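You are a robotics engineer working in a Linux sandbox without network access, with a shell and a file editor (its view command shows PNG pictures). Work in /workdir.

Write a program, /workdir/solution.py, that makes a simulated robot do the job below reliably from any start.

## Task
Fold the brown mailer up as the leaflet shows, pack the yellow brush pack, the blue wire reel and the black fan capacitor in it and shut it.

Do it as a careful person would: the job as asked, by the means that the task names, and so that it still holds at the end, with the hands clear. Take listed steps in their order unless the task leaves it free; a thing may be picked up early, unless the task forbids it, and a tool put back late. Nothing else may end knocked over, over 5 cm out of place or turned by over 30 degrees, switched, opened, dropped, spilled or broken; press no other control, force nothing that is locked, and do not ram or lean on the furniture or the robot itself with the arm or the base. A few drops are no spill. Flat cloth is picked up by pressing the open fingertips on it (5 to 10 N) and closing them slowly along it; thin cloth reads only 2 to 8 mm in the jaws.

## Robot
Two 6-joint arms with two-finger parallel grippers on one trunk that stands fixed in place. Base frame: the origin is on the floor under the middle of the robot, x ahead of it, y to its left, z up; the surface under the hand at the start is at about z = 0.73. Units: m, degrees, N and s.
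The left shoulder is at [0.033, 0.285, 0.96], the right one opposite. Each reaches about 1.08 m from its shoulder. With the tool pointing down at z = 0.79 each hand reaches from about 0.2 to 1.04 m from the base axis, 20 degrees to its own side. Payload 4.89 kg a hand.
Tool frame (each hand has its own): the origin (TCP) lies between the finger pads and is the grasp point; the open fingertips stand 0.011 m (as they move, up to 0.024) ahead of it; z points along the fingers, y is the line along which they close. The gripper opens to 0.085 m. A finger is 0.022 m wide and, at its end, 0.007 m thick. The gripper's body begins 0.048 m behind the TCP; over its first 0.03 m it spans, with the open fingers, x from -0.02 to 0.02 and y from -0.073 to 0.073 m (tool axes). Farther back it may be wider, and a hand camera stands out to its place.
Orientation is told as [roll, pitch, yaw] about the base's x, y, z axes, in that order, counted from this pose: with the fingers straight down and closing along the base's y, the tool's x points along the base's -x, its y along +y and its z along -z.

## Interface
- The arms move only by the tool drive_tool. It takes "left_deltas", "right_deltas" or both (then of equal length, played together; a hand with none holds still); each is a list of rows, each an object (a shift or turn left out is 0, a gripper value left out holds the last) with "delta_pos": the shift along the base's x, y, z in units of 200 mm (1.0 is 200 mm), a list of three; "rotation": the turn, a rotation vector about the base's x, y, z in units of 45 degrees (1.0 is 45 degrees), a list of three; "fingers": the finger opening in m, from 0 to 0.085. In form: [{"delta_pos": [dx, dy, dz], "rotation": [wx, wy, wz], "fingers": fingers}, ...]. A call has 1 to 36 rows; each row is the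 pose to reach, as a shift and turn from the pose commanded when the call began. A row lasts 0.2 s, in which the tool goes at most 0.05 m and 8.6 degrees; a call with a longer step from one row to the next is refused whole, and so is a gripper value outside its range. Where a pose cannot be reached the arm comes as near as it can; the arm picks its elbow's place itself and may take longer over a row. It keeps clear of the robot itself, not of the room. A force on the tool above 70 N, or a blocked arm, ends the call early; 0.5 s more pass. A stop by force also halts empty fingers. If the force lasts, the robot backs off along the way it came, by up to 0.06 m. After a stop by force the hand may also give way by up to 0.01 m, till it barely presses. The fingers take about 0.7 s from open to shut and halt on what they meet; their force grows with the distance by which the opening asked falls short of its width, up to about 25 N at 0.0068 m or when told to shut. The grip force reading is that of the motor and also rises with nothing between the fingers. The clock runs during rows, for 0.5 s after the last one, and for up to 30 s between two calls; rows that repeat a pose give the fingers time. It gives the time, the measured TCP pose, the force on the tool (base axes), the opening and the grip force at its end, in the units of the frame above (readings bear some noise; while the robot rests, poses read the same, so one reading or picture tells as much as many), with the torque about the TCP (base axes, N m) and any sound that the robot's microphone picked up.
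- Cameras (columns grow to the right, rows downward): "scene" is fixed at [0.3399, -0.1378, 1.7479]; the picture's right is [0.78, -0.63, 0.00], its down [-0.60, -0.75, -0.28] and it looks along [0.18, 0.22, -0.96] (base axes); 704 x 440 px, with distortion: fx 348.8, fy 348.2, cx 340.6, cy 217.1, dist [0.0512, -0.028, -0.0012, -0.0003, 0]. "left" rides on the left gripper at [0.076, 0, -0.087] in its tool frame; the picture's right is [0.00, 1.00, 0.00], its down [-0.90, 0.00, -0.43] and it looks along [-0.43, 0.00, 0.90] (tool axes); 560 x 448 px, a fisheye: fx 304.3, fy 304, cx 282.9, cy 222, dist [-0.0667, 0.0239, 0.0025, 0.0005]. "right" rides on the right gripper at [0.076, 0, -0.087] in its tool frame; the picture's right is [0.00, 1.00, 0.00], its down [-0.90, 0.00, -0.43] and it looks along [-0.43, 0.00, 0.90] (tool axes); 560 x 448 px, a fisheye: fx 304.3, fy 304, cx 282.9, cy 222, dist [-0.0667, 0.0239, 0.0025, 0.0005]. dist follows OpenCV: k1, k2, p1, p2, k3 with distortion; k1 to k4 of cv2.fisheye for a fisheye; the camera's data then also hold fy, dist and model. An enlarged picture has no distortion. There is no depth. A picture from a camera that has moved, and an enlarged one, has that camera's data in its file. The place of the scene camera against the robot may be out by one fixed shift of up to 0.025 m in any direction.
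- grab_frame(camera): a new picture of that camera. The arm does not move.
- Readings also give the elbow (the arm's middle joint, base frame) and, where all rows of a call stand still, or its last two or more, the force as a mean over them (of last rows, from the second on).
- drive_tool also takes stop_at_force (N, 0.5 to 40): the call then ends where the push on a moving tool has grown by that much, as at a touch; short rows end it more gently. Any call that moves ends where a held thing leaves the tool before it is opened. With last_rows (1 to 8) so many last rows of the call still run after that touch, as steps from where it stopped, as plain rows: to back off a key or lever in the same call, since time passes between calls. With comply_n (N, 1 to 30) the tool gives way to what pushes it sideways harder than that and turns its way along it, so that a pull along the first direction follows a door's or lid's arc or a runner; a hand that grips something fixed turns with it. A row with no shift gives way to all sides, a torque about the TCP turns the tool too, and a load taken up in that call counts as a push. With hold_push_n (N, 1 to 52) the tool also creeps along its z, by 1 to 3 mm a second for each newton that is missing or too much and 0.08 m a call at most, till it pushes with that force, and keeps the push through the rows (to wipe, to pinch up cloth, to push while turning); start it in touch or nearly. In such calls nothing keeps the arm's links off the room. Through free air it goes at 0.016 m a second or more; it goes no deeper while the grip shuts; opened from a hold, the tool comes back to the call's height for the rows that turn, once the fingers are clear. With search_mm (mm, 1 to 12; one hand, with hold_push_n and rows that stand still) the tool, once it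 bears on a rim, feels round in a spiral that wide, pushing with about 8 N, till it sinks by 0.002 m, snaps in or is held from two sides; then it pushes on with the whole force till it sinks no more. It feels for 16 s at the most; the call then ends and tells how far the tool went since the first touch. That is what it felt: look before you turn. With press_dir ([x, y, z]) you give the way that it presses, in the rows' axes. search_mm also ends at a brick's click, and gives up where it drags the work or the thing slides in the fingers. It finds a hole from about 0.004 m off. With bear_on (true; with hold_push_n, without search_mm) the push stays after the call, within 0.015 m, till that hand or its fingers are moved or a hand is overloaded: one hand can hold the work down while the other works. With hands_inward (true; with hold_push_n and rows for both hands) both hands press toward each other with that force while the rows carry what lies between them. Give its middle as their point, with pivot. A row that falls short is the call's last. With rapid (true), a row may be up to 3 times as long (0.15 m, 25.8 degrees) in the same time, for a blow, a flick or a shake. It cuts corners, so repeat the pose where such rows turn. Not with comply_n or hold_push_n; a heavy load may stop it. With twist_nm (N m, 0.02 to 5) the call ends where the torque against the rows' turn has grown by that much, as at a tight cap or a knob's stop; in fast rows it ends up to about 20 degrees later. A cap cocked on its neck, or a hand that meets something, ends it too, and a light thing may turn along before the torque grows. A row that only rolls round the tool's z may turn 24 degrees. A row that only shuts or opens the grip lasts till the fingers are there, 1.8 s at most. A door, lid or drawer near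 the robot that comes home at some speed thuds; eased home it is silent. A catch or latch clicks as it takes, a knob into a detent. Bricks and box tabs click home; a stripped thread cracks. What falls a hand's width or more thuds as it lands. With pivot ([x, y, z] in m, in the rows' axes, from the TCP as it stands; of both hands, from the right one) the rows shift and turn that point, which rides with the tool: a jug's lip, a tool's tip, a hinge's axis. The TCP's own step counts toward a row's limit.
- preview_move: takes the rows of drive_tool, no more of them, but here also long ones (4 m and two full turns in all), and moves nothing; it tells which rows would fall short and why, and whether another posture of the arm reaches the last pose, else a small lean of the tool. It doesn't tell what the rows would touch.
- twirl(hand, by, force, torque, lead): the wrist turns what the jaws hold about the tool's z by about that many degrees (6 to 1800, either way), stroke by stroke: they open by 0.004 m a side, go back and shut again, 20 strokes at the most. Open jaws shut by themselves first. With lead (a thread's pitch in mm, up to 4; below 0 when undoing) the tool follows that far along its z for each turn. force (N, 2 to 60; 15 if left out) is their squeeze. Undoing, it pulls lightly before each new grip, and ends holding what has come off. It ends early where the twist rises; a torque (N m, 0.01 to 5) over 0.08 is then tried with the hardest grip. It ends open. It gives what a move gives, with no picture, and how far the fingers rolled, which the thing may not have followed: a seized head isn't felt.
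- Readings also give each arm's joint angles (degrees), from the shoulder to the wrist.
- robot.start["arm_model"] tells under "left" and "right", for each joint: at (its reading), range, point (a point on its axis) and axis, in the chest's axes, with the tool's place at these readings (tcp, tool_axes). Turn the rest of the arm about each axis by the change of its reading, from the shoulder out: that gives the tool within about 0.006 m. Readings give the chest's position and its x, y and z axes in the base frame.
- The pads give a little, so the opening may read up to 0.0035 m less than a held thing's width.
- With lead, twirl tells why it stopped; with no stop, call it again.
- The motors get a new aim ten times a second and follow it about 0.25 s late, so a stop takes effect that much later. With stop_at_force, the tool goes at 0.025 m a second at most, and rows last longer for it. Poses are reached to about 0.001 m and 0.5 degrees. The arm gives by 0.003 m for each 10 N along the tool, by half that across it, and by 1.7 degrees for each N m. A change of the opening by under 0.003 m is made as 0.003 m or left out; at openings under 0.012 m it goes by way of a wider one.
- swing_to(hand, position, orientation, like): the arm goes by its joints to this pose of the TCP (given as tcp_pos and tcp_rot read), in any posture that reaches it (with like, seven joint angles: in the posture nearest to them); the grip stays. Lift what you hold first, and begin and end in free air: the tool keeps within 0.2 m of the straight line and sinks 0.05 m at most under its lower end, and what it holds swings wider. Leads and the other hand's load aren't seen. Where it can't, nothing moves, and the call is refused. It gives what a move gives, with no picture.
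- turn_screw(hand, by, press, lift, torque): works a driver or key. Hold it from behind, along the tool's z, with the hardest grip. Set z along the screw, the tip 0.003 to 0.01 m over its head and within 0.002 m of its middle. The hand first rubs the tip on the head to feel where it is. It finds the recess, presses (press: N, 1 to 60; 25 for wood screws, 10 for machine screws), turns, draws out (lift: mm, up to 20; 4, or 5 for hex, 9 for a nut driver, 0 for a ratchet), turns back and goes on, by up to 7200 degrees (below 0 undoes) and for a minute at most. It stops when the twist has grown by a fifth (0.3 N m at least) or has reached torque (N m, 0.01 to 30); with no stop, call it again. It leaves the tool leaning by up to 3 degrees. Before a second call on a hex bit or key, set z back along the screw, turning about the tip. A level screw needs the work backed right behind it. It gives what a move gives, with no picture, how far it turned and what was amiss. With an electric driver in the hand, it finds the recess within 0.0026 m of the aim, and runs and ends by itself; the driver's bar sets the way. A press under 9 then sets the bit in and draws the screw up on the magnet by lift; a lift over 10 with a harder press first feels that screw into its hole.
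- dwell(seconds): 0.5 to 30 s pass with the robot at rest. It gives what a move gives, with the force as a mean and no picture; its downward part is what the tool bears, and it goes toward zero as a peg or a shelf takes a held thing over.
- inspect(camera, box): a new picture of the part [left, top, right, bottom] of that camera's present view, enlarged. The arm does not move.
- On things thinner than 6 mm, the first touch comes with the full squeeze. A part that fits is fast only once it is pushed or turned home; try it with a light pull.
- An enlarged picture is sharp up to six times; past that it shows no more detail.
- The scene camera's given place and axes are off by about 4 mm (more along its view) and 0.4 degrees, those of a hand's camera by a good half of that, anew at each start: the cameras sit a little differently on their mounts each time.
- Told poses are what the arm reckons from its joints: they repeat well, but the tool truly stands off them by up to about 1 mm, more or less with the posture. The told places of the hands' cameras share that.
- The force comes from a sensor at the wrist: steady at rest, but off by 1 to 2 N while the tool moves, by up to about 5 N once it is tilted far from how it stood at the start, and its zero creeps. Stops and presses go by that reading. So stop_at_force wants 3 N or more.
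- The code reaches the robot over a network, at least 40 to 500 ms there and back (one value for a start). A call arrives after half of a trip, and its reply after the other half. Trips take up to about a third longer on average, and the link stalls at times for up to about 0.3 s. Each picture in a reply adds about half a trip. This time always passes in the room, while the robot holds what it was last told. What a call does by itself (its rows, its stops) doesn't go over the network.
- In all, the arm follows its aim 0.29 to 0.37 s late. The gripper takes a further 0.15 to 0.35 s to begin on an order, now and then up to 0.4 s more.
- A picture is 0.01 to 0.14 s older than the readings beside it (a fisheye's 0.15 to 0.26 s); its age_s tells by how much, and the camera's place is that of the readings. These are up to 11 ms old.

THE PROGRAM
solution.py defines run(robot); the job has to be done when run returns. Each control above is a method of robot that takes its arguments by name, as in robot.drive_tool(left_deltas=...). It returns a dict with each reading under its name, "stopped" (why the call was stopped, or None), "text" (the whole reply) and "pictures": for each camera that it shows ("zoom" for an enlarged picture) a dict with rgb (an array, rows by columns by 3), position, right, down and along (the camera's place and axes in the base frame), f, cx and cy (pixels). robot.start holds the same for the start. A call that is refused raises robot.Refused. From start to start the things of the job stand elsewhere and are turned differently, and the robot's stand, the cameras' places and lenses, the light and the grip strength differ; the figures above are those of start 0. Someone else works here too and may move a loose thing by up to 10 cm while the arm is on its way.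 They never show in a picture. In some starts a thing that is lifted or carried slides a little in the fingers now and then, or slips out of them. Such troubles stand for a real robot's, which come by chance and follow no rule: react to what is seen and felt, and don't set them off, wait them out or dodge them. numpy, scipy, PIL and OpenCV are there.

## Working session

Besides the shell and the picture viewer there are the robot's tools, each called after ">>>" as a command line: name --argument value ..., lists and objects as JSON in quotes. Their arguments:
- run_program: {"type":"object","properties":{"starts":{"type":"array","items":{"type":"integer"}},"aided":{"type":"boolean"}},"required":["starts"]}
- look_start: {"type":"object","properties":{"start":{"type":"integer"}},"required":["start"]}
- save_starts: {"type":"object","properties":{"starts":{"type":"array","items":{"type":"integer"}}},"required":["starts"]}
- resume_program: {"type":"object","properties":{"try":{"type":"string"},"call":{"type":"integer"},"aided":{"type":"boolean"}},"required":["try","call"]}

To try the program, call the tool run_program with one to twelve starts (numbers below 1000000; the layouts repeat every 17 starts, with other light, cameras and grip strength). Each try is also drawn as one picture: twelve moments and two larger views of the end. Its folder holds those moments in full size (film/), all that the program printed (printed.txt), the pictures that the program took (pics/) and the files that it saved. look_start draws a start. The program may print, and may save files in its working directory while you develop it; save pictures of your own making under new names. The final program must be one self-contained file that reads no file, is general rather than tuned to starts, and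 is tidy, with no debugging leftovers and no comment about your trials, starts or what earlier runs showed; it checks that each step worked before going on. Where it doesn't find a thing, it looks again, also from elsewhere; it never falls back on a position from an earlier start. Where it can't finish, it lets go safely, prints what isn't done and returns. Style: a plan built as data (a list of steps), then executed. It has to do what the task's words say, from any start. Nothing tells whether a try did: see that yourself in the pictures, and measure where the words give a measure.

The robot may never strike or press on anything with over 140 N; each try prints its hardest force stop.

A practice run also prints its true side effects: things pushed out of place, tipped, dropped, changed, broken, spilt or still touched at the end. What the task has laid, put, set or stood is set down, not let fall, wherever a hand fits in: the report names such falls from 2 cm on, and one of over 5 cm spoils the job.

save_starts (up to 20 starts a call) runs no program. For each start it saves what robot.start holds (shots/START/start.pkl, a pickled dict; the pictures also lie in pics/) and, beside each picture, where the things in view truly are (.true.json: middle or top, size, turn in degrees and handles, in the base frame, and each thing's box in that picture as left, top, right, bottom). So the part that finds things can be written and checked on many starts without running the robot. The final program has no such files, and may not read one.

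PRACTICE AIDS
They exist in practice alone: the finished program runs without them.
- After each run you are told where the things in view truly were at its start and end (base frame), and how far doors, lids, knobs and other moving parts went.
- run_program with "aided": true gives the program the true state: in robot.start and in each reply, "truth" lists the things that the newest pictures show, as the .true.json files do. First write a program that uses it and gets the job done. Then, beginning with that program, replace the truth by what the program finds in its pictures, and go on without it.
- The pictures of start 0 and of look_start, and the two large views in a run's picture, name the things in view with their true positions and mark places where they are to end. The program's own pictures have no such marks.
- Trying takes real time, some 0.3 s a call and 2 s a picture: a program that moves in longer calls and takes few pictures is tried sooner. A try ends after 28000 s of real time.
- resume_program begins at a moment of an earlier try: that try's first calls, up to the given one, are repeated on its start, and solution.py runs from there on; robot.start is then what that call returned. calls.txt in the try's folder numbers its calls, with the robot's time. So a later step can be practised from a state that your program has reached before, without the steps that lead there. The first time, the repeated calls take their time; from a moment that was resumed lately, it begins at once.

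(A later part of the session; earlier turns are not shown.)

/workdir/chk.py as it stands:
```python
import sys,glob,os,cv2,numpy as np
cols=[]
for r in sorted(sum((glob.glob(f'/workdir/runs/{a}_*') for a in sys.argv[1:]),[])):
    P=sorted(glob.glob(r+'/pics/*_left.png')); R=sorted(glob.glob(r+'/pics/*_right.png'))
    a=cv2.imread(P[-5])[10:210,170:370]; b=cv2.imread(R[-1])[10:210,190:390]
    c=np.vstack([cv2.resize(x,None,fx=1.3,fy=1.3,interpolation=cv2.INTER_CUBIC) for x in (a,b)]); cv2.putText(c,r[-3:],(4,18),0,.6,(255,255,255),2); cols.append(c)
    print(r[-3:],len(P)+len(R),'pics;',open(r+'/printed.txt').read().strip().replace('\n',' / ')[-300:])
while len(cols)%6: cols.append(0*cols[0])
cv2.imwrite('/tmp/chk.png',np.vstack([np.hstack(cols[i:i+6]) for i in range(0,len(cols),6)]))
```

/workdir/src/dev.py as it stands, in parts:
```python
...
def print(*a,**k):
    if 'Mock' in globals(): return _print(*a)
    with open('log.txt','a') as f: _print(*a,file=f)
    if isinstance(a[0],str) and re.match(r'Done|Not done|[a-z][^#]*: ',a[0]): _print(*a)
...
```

View /tmp/chk.png

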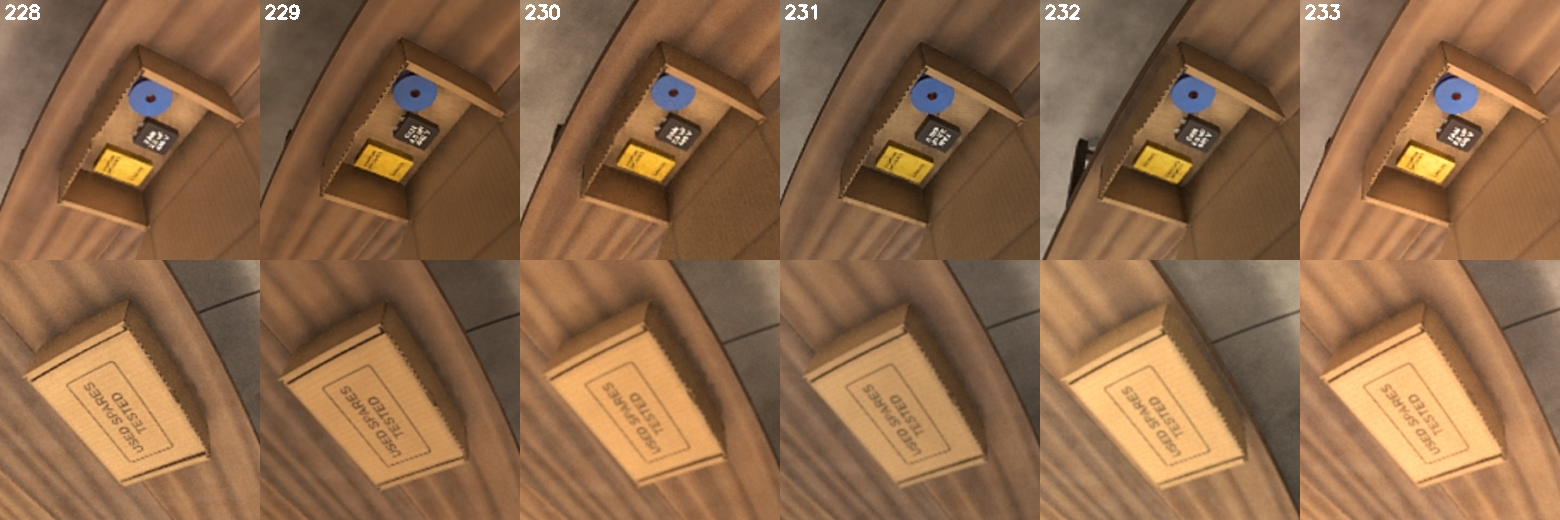

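View /workdir/runs/049_start232/film.png

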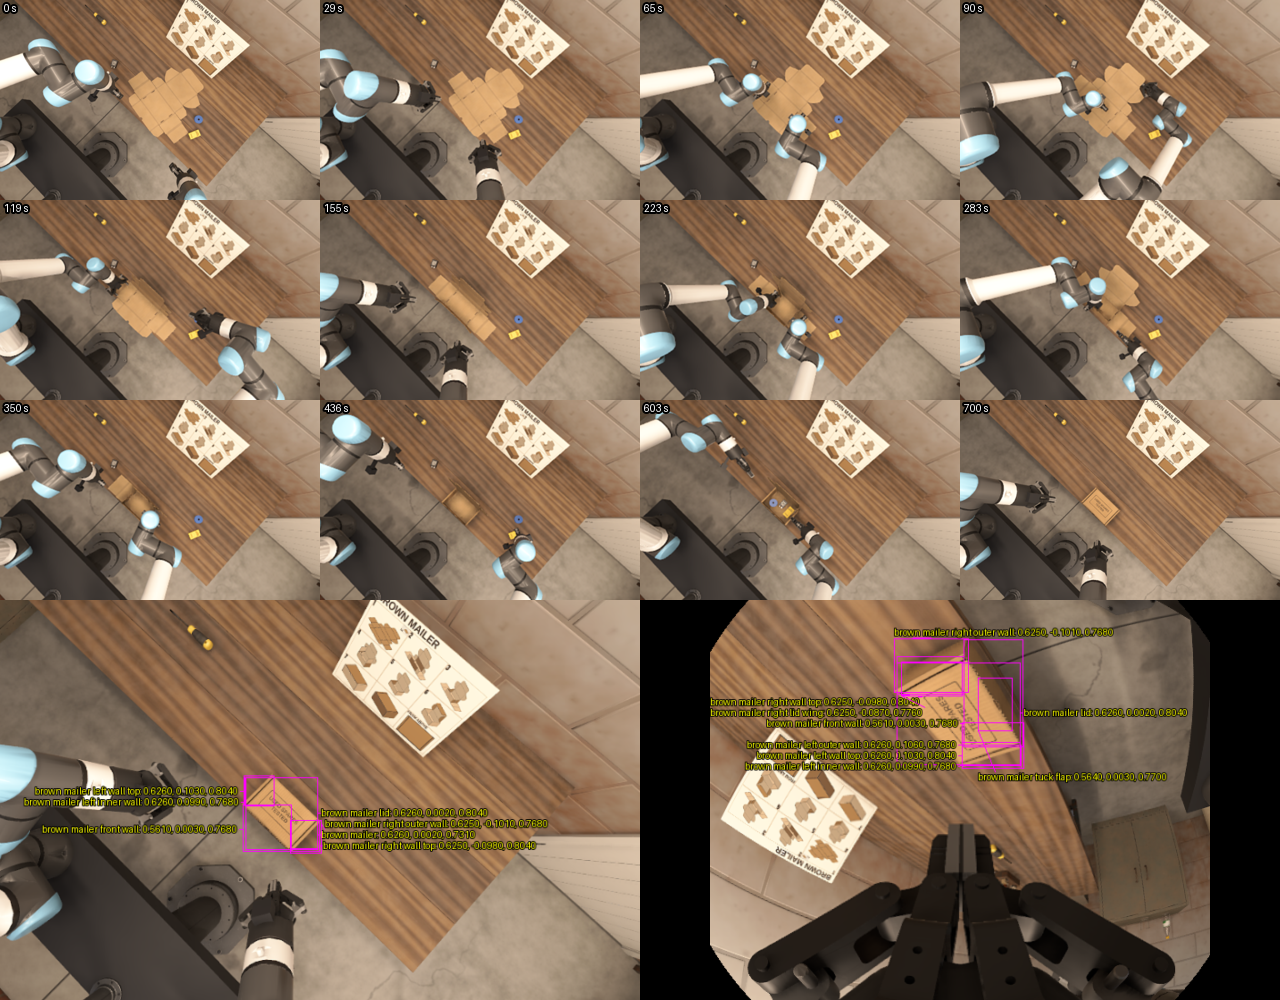

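>>> run_program --starts '[234,235,236,237,238]'

```text
start 234: the program ran to its end; ended at 709 s after 325 calls; force stops 0; side effects: none; picture: runs/050_start234/film.png
truly, at the start (base frame, m): brown mailer middle [0.702, 0.02, 0.731], turned -121.0 degrees; yellow brush pack middle [0.625, -0.351, 0.738], turned 98.0 degrees; brown mailer inside top [0.706, 0.018, 0.733], turned -121.0 degrees; blue wire reel middle [0.789, -0.322, 0.738], turned -100.0 degrees; black fan capacitor middle [0.7, 0.34, 0.738], turned -21.0 degrees; brown mailer right inner wall middle [0.588, -0.167, 0.731], turned to 0.0 degrees (shut 90.0, open 0.0); brown mailer front wall middle [0.616, 0.073, 0.731], turned to 0.0 degrees (shut 90.0, open 0.0); brown mailer left front ear middle [0.684, 0.182, 0.731], turned to -0.0 degrees (shut 90.0, open 0.0); brown mailer right wall top middle [0.609, -0.133, 0.731], turned to 0.0 degrees (shut 90.0, open 0.0); brown mailer right outer wall middle [0.629, -0.099, 0.731], turned to 0.0 degrees (shut 90.0, open 0.0); brown mailer right front ear middle [0.55, -0.038, 0.731], turned to -0.0 degrees (shut 90.0, open 0.0); brown mailer right back ear middle [0.72, -0.141, 0.731], turned to 0.0 degrees (shut 90.0, open 0.0); brown mailer left outer wall middle [0.775, 0.14, 0.731], turned to 0.0 degrees (shut 90.0, open 0.0); brown mailer left wall top middle [0.796, 0.174, 0.731], turned to 0.0 degrees (shut 90.0, open 0.0); brown mailer right lid wing middle [0.811, -0.186, 0.731], turned to 0.0 degrees (shut 90.0, open 0.0); brown mailer left inner wall middle [0.816, 0.208, 0.731], turned to 0.0 degrees (shut 90.0, open 0.0)
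truly, at the end (base frame, m): brown mailer right wall top middle [0.61, -0.095, 0.804], turned to 90.4 degrees (shut 90.0, open 0.0); brown mailer left wall top middle [0.611, 0.105, 0.804], turned to 91.9 degrees (shut 90.0, open 0.0); brown mailer lid middle [0.611, 0.005, 0.802], turned to 91.1 degrees (shut 90.0, open 0.0); brown mailer right lid wing middle [0.611, -0.085, 0.775], turned to 94.5 degrees (shut 90.0, open 0.0); brown mailer left lid wing middle [0.612, 0.095, 0.775], turned to 94.7 degrees (shut 90.0, open 0.0); brown mailer right outer wall middle [0.61, -0.098, 0.768], turned to 89.6 degrees (shut 90.0, open 0.0); brown mailer left outer wall middle [0.611, 0.109, 0.768], turned to 89.6 degrees (shut 90.0, open 0.0); brown mailer right inner wall middle [0.61, -0.091, 0.768], turned to 89.1 degrees (shut 90.0, open 0.0); brown mailer left inner wall middle [0.611, 0.102, 0.768], turned to 87.5 degrees (shut 90.0, open 0.0); brown mailer front wall middle [0.546, 0.006, 0.768], turned to 89.3 degrees (shut 90.0, open 0.0); brown mailer tuck flap middle [0.549, 0.006, 0.767], turned to 88.6 degrees (shut 90.0, open 0.0); brown mailer back wall middle [0.674, 0.005, 0.768], turned to 91.0 degrees (shut 90.0, open 0.0)
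truly, parts that move: brown mailer right inner wall turns from 90 (shut) to 0 (open) degrees: 0 at the start, -0.1 to 107.6 on the way, 89.1 at the end; brown mailer front wall turns from 90 (shut) to 0 (open) degrees: 0 at the start, -5.1 to 146.9 on the way, 89.3 at the end; brown mailer left front ear turns from 90 (shut) to 0 (open) degrees: -0 at the start, -27.9 to 153.1 on the way, 89.6 at the end; brown mailer right wall top turns from 90 (shut) to 0 (open) degrees: 0 at the start, 0 to 98.2 on the way, 90.4 at the end; brown mailer right outer wall turns from 90 (shut) to 0 (open) degrees: 0 at the start, -0.7 to 90.4 on the way, 89.6 at the end; brown mailer right front ear turns from 90 (shut) to 0 (open) degrees: -0 at the start, -27.9 to 153.5 on the way, 89.6 at the end; brown mailer right back ear turns from 90 (shut) to 0 (open) degrees: 0 at the start, -1.1 to 154.3 on the way, 89.6 at the end; brown mailer left outer wall turns from 90 (shut) to 0 (open) degrees: 0 at the start, -0.5 to 90.4 on the way, 89.6 at the end
Done.

start 235: the program ran to its end; ended at 735 s after 301 calls; force stops 0; side effects: none; picture: runs/050_start235/film.png
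truly, at the start (base frame, m): brown mailer middle [0.655, 0.059, 0.731], turned -85.0 degrees; yellow brush pack middle [0.659, -0.249, 0.738], turned 83.0 degrees; brown mailer inside top [0.659, 0.059, 0.733], turned -85.0 degrees; blue wire reel middle [0.796, -0.278, 0.738], turned 99.0 degrees; black fan capacitor middle [0.713, 0.433, 0.738], turned 18.0 degrees; brown mailer left inner wall middle [0.634, 0.277, 0.731], turned to 0.0 degrees (shut 90.0, open 0.0); brown mailer left wall top middle [0.638, 0.238, 0.731], turned to 0.0 degrees (shut 90.0, open 0.0); brown mailer left outer wall middle [0.642, 0.198, 0.731], turned to 0.0 degrees (shut 90.0, open 0.0); brown mailer left back ear middle [0.742, 0.197, 0.731], turned to 0.0 degrees (shut 90.0, open 0.0); brown mailer left front ear middle [0.544, 0.178, 0.731], turned to -0.0 degrees (shut 90.0, open 0.0); brown mailer right inner wall middle [0.676, -0.159, 0.731], turned to 0.0 degrees (shut 90.0, open 0.0); brown mailer right wall top middle [0.673, -0.12, 0.731], turned to 0.0 degrees (shut 90.0, open 0.0); brown mailer right outer wall middle [0.669, -0.081, 0.731], turned to 0.0 degrees (shut 90.0, open 0.0); brown mailer right front ear middle [0.569, -0.079, 0.731], turned to -0.0 degrees (shut 90.0, open 0.0); brown mailer left lid wing middle [0.843, 0.197, 0.731], turned to 0.0 degrees (shut 90.0, open 0.0); brown mailer right back ear middle [0.766, -0.06, 0.731], turned to 0.0 degrees (shut 90.0, open 0.0)
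truly, at the end (base frame, m): brown mailer middle [0.61, 0.048, 0.731], turned -90.0 degrees; brown mailer left wall top middle [0.609, 0.148, 0.804], turned to 93.3 degrees (shut 90.0, open 0.0); brown mailer right wall top middle [0.611, -0.053, 0.805], turned to 90.3 degrees (shut 90.0, open 0.0); brown mailer lid middle [0.61, 0.048, 0.803], turned to 90.0 degrees (shut 90.0, open 0.0); brown mailer left lid wing middle [0.61, 0.136, 0.776], turned to 96.8 degrees (shut 90.0, open 0.0); brown mailer right lid wing middle [0.611, -0.042, 0.776], turned to 94.5 degrees (shut 90.0, open 0.0); brown mailer left outer wall middle [0.609, 0.151, 0.768], turned to 89.6 degrees (shut 90.0, open 0.0); brown mailer right outer wall middle [0.611, -0.056, 0.768], turned to 89.6 degrees (shut 90.0, open 0.0); brown mailer left inner wall middle [0.609, 0.144, 0.768], turned to 86.1 degrees (shut 90.0, open 0.0); brown mailer right inner wall middle [0.61, -0.049, 0.768], turned to 89.1 degrees (shut 90.0, open 0.0); brown mailer tuck flap middle [0.548, 0.047, 0.769], turned to 89.7 degrees (shut 90.0, open 0.0); brown mailer front wall middle [0.545, 0.047, 0.768], turned to 89.3 degrees (shut 90.0, open 0.0)
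truly, parts that move: brown mailer left inner wall turns from 90 (shut) to 0 (open) degrees: 0 at the start, 0 to 109.8 on the way, 86.1 at the end; brown mailer left wall top turns from 90 (shut) to 0 (open) degrees: 0 at the start, -0.4 to 99.5 on the way, 93.3 at the end; brown mailer left outer wall turns from 90 (shut) to 0 (open) degrees: 0 at the start, -0.1 to 90.4 on the way, 89.6 at the end; brown mailer left back ear turns from 90 (shut) to 0 (open) degrees: 0 at the start, -3.5 to 155.4 on the way, 89.6 at the end; brown mailer left front ear turns from 90 (shut) to 0 (open) degrees: -0 at the start, -27.4 to 154.9 on the way, 89.6 at the end; brown mailer right inner wall turns from 90 (shut) to 0 (open) degrees: 0 at the start, 0 to 109.8 on the way, 89.1 at the end; brown mailer right wall top turns from 90 (shut) to 0 (open) degrees: 0 at the start, 0 to 98.7 on the way, 90.3 at the end; brown mailer right outer wall turns from 90 (shut) to 0 (open) degrees: 0 at the start, -0.7 to 90.4 on the way, 89.6 at the end
Done.

start 236: the program ran to its end; ended at 728 s after 337 calls; force stops 0; side effects: none; picture: runs/050_start236/film.png
truly, at the start (base frame, m): brown mailer middle [0.581, 0.076, 0.731], turned -31.0 degrees; yellow brush pack middle [0.492, -0.347, 0.738], turned -32.0 degrees; brown mailer inside top [0.583, 0.08, 0.733], turned -31.0 degrees; blue wire reel middle [0.628, -0.331, 0.738], turned -161.0 degrees; black fan capacitor middle [0.506, 0.389, 0.738], turned 47.0 degrees; brown mailer lid middle [0.683, 0.248, 0.731], turned to 0.0 degrees (shut 90.0, open 0.0); brown mailer back wall middle [0.632, 0.163, 0.731], turned to -0.0 degrees (shut 90.0, open 0.0); brown mailer left lid wing middle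 [0.581, 0.309, 0.731], turned to 0.0 degrees (shut 90.0, open 0.0); brown mailer left back ear middle [0.521, 0.228, 0.731], turned to 0.0 degrees (shut 90.0, open 0.0); brown mailer tuck flap middle [0.732, 0.329, 0.731], turned to -0.0 degrees (shut 90.0, open 0.0); brown mailer right lid wing middle [0.786, 0.186, 0.731], turned to 0.0 degrees (shut 90.0, open 0.0); brown mailer right back ear middle [0.742, 0.095, 0.731], turned to 0.0 degrees (shut 90.0, open 0.0); brown mailer left outer wall middle [0.461, 0.148, 0.731], turned to 0.0 degrees (shut 90.0, open 0.0); brown mailer right front ear middle [0.64, -0.075, 0.731], turned to -0.0 degrees (shut 90.0, open 0.0); brown mailer right outer wall middle [0.701, 0.004, 0.731], turned to 0.0 degrees (shut 90.0, open 0.0); brown mailer left wall top middle [0.426, 0.169, 0.731], turned to 0.0 degrees (shut 90.0, open 0.0)
truly, at the end (base frame, m): brown mailer right wall top middle [0.5, -0.098, 0.804], turned to 91.0 degrees (shut 90.0, open 0.0); brown mailer left wall top middle [0.501, 0.102, 0.804], turned to 92.0 degrees (shut 90.0, open 0.0); brown mailer lid middle [0.501, 0.002, 0.803], turned to 90.0 degrees (shut 90.0, open 0.0); brown mailer right lid wing middle [0.501, -0.087, 0.776], turned to 95.8 degrees (shut 90.0, open 0.0); brown mailer left lid wing middle [0.501, 0.091, 0.776], turned to 96.4 degrees (shut 90.0, open 0.0); brown mailer right outer wall middle [0.5, -0.102, 0.768], turned to 89.6 degrees (shut 90.0, open 0.0); brown mailer left outer wall middle [0.501, 0.106, 0.768], turned to 89.6 degrees (shut 90.0, open 0.0); brown mailer right inner wall middle [0.5, -0.094, 0.768], turned to 88.5 degrees (shut 90.0, open 0.0); brown mailer left inner wall middle [0.501, 0.098, 0.768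], turned to 87.5 degrees (shut 90.0, open 0.0); brown mailer tuck flap middle [0.439, 0.002, 0.769], turned to 89.7 degrees (shut 90.0, open 0.0); brown mailer front wall middle [0.436, 0.002, 0.768], turned to 89.3 degrees (shut 90.0, open 0.0)
truly, parts that move: brown mailer lid turns from 90 (shut) to 0 (open) degrees: 0 at the start, -7.3 to 90 on the way, 90 at the end; brown mailer back wall turns from 90 (shut) to 0 (open) degrees: -0 at the start, -1 to 91 on the way, 91 at the end; brown mailer left lid wing turns from 90 (shut) to 0 (open) degrees: 0 at the start, 0 to 163.6 on the way, 96.4 at the end; brown mailer left back ear turns from 90 (shut) to 0 (open) degrees: 0 at the start, -3.9 to 154.7 on the way, 89.6 at the end; brown mailer tuck flap turns from 90 (shut) to 0 (open) degrees: -0 at the start, -0 to 110.9 on the way, 89.7 at the end; brown mailer right lid wing turns from 90 (shut) to 0 (open) degrees: 0 at the start, 0 to 163.6 on the way, 95.8 at the end; brown mailer right back ear turns from 90 (shut) to 0 (open) degrees: 0 at the start, -1 to 155.5 on the way, 89.6 at the end; brown mailer left outer wall turns from 90 (shut) to 0 (open) degrees: 0 at the start, 0 to 90.4 on the way, 89.6 at the end
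Done.

start 237: the program ran to its end; ended at 780 s after 329 calls; force stops 0; side effects: none; picture: runs/050_start237/film.png
truly, at the start (base frame, m): brown mailer middle [0.696, 0.023, 0.731], turned -142.0 degrees; yellow brush pack middle [0.679, -0.337, 0.738], turned -177.0 degrees; brown mailer inside top [0.699, 0.02, 0.733], turned -142.0 degrees; blue wire reel middle [0.799, -0.39, 0.738], turned -87.0 degrees; black fan capacitor middle [0.666, 0.28, 0.738], turned 64.0 degrees; brown mailer left front ear middle [0.737, 0.181, 0.731], turned to -0.0 degrees (shut 90.0, open 0.0); brown mailer front wall middle [0.634, 0.102, 0.731], turned to 0.0 degrees (shut 90.0, open 0.0); brown mailer left outer wall middle [0.806, 0.109, 0.731], turned to 0.0 degrees (shut 90.0, open 0.0); brown mailer left wall top middle [0.838, 0.134, 0.731], turned to 0.0 degrees (shut 90.0, open 0.0); brown mailer left inner wall middle [0.869, 0.158, 0.731], turned to 0.0 degrees (shut 90.0, open 0.0); brown mailer right front ear middle [0.533, 0.022, 0.731], turned to -0.0 degrees (shut 90.0, open 0.0); brown mailer right lid wing middle [0.725, -0.208, 0.731], turned to 0.0 degrees (shut 90.0, open 0.0); brown mailer right inner wall middle [0.523, -0.112, 0.731], turned to 0.0 degrees (shut 90.0, open 0.0); brown mailer right back ear middle [0.656, -0.134, 0.731], turned to 0.0 degrees (shut 90.0, open 0.0); brown mailer right wall top middle [0.554, -0.088, 0.731], turned to 0.0 degrees (shut 90.0, open 0.0); brown mailer left back ear middle [0.859, 0.024, 0.731], turned to 0.0 degrees (shut 90.0, open 0.0)
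truly, at the end (base frame, m): brown mailer middle [0.61, -0.001, 0.731], turned -90.0 degrees; brown mailer right wall top middle [0.611, -0.101, 0.805], turned to 90.1 degrees (shut 90.0, open 0.0); brown mailer left wall top middle [0.61, 0.099, 0.804], turned to 92.0 degrees (shut 90.0, open 0.0); brown mailer lid middle [0.611, -0.001, 0.803], turned to 90.1 degrees (shut 90.0, open 0.0); brown mailer right lid wing middle [0.611, -0.091, 0.776], turned to 94.1 degrees (shut 90.0, open 0.0); brown mailer left lid wing middle [0.61, 0.089, 0.776], turned to 95.2 degrees (shut 90.0, open 0.0); brown mailer right outer wall middle [0.611, -0.104, 0.768], turned to 89.6 degrees (shut 90.0, open 0.0); brown mailer left outer wall middle [0.61, 0.103, 0.768], turned to 89.6 degrees (shut 90.0, open 0.0); brown mailer right inner wall middle [0.611, -0.097, 0.769], turned to 89.3 degrees (shut 90.0, open 0.0); brown mailer left inner wall middle [0.61, 0.096, 0.768], turned to 87.5 degrees (shut 90.0, open 0.0); brown mailer tuck flap middle [0.549, -0.001, 0.769], turned to 89.6 degrees (shut 90.0, open 0.0); brown mailer front wall middle [0.546, -0.001, 0.768], turned to 89.3 degrees (shut 90.0, open 0.0); brown mailer back wall middle [0.674, 0.0, 0.768], turned to 91.0 degrees (shut 90.0, open 0.0)
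truly, parts that move: brown mailer left front ear turns from 90 (shut) to 0 (open) degrees: -0 at the start, -27.9 to 154.3 on the way, 89.6 at the end; brown mailer front wall turns from 90 (shut) to 0 (open) degrees: 0 at the start, -5.1 to 146.9 on the way, 89.3 at the end; brown mailer left outer wall turns from 90 (shut) to 0 (open) degrees: 0 at the start, -0.1 to 90.4 on the way, 89.6 at the end; brown mailer left wall top turns from 90 (shut) to 0 (open) degrees: 0 at the start, -0.4 to 99.6 on the way, 92 at the end; brown mailer left inner wall turns from 90 (shut) to 0 (open) degrees: 0 at the start, 0 to 109 on the way, 87.5 at the end; brown mailer right front ear turns from 90 (shut) to 0 (open) degrees: -0 at the start, -27.9 to 155 on the way, 89.6 at the end; brown mailer right lid wing turns from 90 (shut) to 0 (open) degrees: 0 at the start, 0 to 160.5 on the way, 94.1 at the end; brown mailer right inner wall turns from 90 (shut) to 0 (open) degrees: 0 at the start, 0 to 109.4 on the way, 89.3 at the end
pack the yellow brush pack: the yellow brush pack is not in the fingers
pack the yellow brush pack: the yellow brush pack is not in the box
Done.

start 238: the program ran to its end; ended at 687 s after 301 calls; force stops 0; side effects: none; picture: runs/050_start238/film.png
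truly, at the start (base frame, m): brown mailer middle [0.569, 0.062, 0.731], turned -54.0 degrees; yellow brush pack middle [0.527, -0.327, 0.738], turned 49.0 degrees; brown mailer inside top [0.572, 0.064, 0.733], turned -54.0 degrees; blue wire reel middle [0.682, -0.299, 0.738], turned -167.0 degrees; black fan capacitor middle [0.584, 0.329, 0.738], turned 138.0 degrees; brown mailer left outer wall middle [0.486, 0.175, 0.731], turned to 0.0 degrees (shut 90.0, open 0.0); brown mailer left back ear middle [0.573, 0.224, 0.731], turned to 0.0 degrees (shut 90.0, open 0.0); brown mailer left wall top middle [0.463, 0.207, 0.731], turned to 0.0 degrees (shut 90.0, open 0.0); brown mailer left inner wall middle [0.44, 0.239, 0.731], turned to 0.0 degrees (shut 90.0, open 0.0); brown mailer back wall middle [0.65, 0.121, 0.731], turned to -0.0 degrees (shut 90.0, open 0.0); brown mailer left front ear middle [0.413, 0.108, 0.731], turned to -0.0 degrees (shut 90.0, open 0.0); brown mailer left lid wing middle [0.66, 0.276, 0.731], turned to 0.0 degrees (shut 90.0, open 0.0); brown mailer front wall middle [0.487, 0.003, 0.731], turned to 0.0 degrees (shut 90.0, open 0.0); brown mailer lid middle [0.73, 0.179, 0.731], turned to 0.0 degrees (shut 90.0, open 0.0); brown mailer right back ear middle [0.724, 0.015, 0.731], turned to 0.0 degrees (shut 90.0, open 0.0); brown mailer right inner wall middle [0.697, -0.116, 0.731], turned to 0.0 degrees (shut 90.0, open 0.0)
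truly, at the end (base frame, m): brown mailer middle [0.516, 0.002, 0.731], turned -90.0 degrees; brown mailer left wall top middle [0.515, 0.102, 0.804], turned to 91.8 degrees (shut 90.0, open 0.0); brown mailer right wall top middle [0.516, -0.098, 0.804], turned to 90.8 degrees (shut 90.0, open 0.0); brown mailer lid middle [0.516, 0.002, 0.804], turned to 89.7 degrees (shut 90.0, open 0.0); brown mailer left lid wing middle [0.516, 0.091, 0.776], turned to 95.2 degrees (shut 90.0, open 0.0); brown mailer right lid wing middle [0.516, -0.088, 0.776], turned to 95.5 degrees (shut 90.0, open 0.0); brown mailer left outer wall middle [0.515, 0.105, 0.768], turned to 89.6 degrees (shut 90.0, open 0.0); brown mailer right outer wall middle [0.516, -0.102, 0.768], turned to 89.6 degrees (shut 90.0, open 0.0); brown mailer left inner wall middle [0.515, 0.098, 0.768], turned to 87.7 degrees (shut 90.0, open 0.0); brown mailer right inner wall middle [0.516, -0.095, 0.768], turned to 88.7 degrees (shut 90.0, open 0.0); brown mailer tuck flap middle [0.454, 0.002, 0.77], turned to 90.0 degrees (shut 90.0, open 0.0); brown mailer front wall middle [0.451, 0.002, 0.768], turned to 89.3 degrees (shut 90.0, open 0.0)
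truly, parts that move: brown mailer left outer wall turns from 90 (shut) to 0 (open) degrees: 0 at the start, -0.1 to 90.4 on the way, 89.6 at the end; brown mailer left back ear turns from 90 (shut) to 0 (open) degrees: 0 at the start, -3.6 to 154.1 on the way, 89.6 at the end; brown mailer left wall top turns from 90 (shut) to 0 (open) degrees: 0 at the start, -0.4 to 99.6 on the way, 91.8 at the end; brown mailer left inner wall turns from 90 (shut) to 0 (open) degrees: 0 at the start, 0 to 109 on the way, 87.7 at the end; brown mailer back wall turns from 90 (shut) to 0 (open) degrees: -0 at the start, -1.1 to 91 on the way, 91 at the end; brown mailer left front ear turns from 90 (shut) to 0 (open) degrees: -0 at the start, -27.9 to 155 on the way, 89.6 at the end; brown mailer left lid wing turns from 90 (shut) to 0 (open) degrees: 0 at the start, 0 to 162.3 on the way, 95.2 at the end; brown mailer front wall turns from 90 (shut) to 0 (open) degrees: 0 at the start, -4.9 to 146.8 on the way, 89.3 at the end
Done.
```

```bash
cd /workdir; python3 chk.py 050; md5sum solution.py old/final3.py runs/050_start238/solution.py; sed -n 1,22p solution.py; grep -n "open(\|truth\|pickle\|imwrite\|log(" solution.py; grep -n "print(" solution.py; python3 - <<'E'
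import cv2,numpy as np,glob
row=[]
for s,r in ((237,'050'),(231,'049')):
    fs=sorted(glob.glob(f'runs/{r}_start{s}/pics/*_right.png'))
    print(s,[f[-13:-10] for f in fs])
    fs=fs[-14:-5]
    row.append(np.hstack([cv2.putText(cv2.resize(cv2.imread(f),None,fx=.35,fy=.35),f'{s} '+f[-13:-10],(4,14),0,.45,(255,255,255),1) for f in fs]))
a=np.vstack(row); b=cv2.imread('/tmp/chk.png'); b=cv2.copyMakeBorder(b,0,0,0,a.shape[1]-b.shape[1],0)
cv2.imwrite('/tmp/a.png',np.vstack([b,a]))
E
```

```text
234 59 pics; Done.
235 55 pics; Done.
236 63 pics; Done.
237 63 pics; pack the yellow brush pack: the yellow brush pack is not in the fingers / pack the yellow brush pack: the yellow brush pack is not in the box / Done.
238 57 pics; Done.
6905e5612bfb37718676e9c79491c373  solution.py
6905e5612bfb37718676e9c79491c373  old/final3.py
6905e5612bfb37718676e9c79491c373  runs/050_start238/solution.py
"""Folds the brown mailer as its leaflet shows, packs the three things in it and shuts it."""
import itertools
import re
from collections import namedtuple

import cv2
import numpy as np
from scipy.spatial.transform import Rotation

# Lengths are in mm and angles in degrees, except in what is sent to or read from the robot.
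# Mailer frame: origin on the table under the middle of the base panel, u to the right along the
# long side, v toward the lid, z up.

LEFT, RIGHT = -1, 1
HAND = {LEFT: 'left', RIGHT: 'right'}
FACING = -90.0              # the yaw of the mailer's frame when its front wall faces the robot
LOST, OVERLOAD = 'held thing left', 'the force on the tool passed its limit'
WARY = {'stop_at_force': 40}
UP = np.array([0.0, 0.0, 1.0])


class Trouble(Exception):
408:        red, green, blue = np.moveaxis(np.log(rgb + 8), -1, 0)
1424:            print(f'{step.title}: {trouble}')
1440:            print('Not done: ' + '; '.join(step.title for step in PLAN[number:]))
1442:    print('Done.')
237 ['000', '003', '007', '019', '023', '026', '030', '043', '053', '065', '075', '078', '103', '119', '136', '153', '168', '183', '212', '244', '251', '254', '261', '263', '280', '282', '298', '314', '329', '344', '360', '378']
231 ['000', '003', '007', '017', '020', '024', '028', '041', '055', '068', '071', '097', '114', '130', '146', '163', '176', '209', '241', '249', '251', '266', '268', '276', '278', '293', '308', '323', '337', '350', '367']
```

View /tmp/a.png

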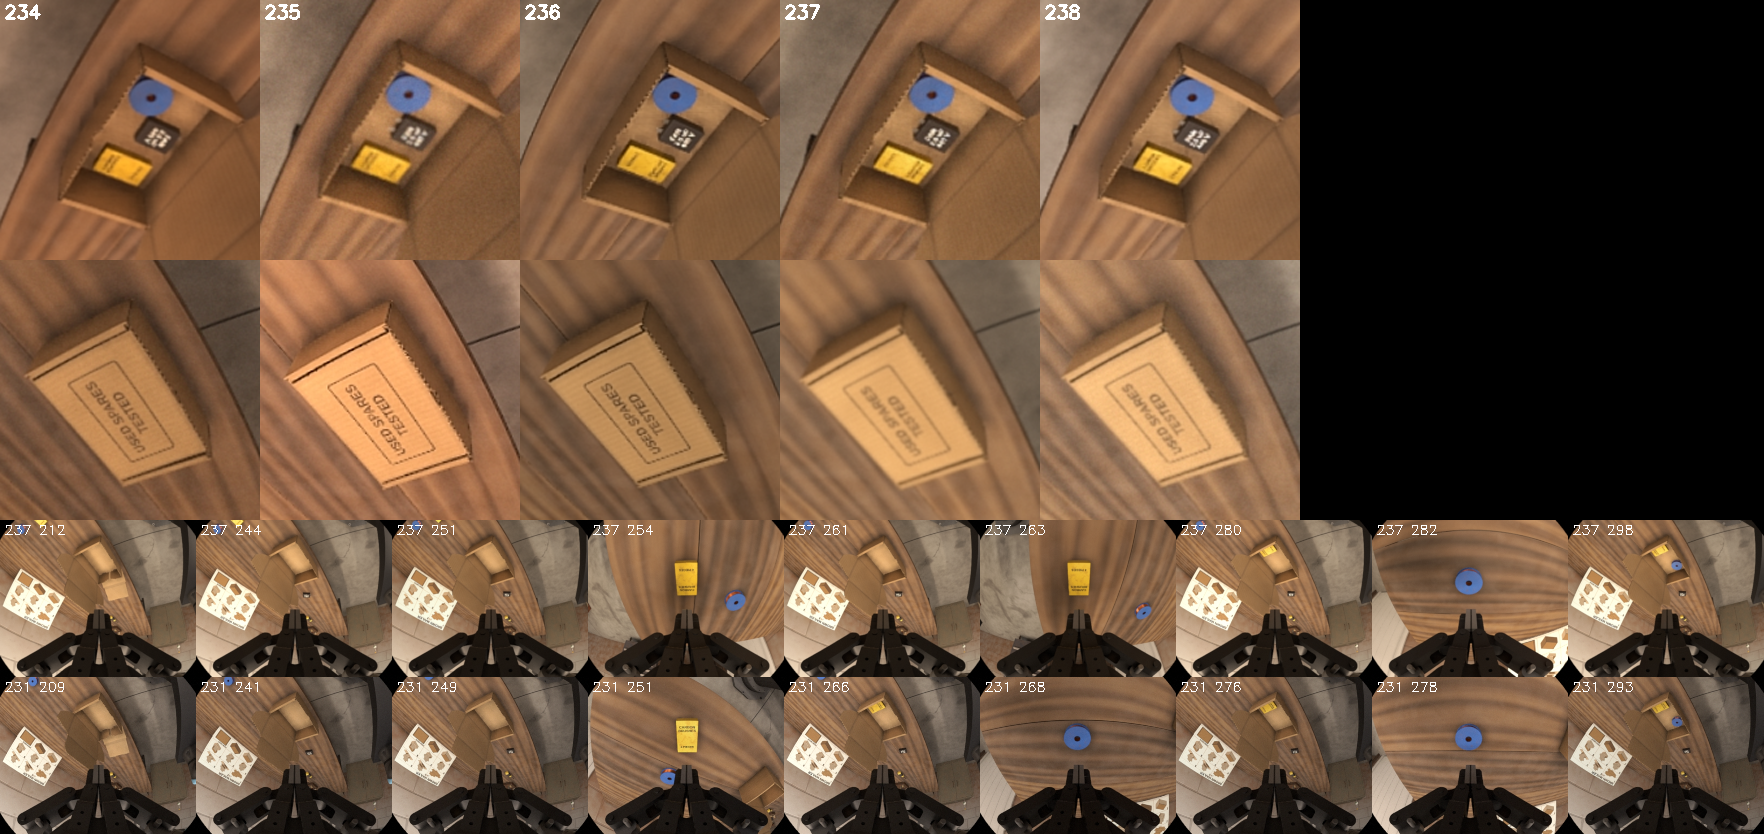

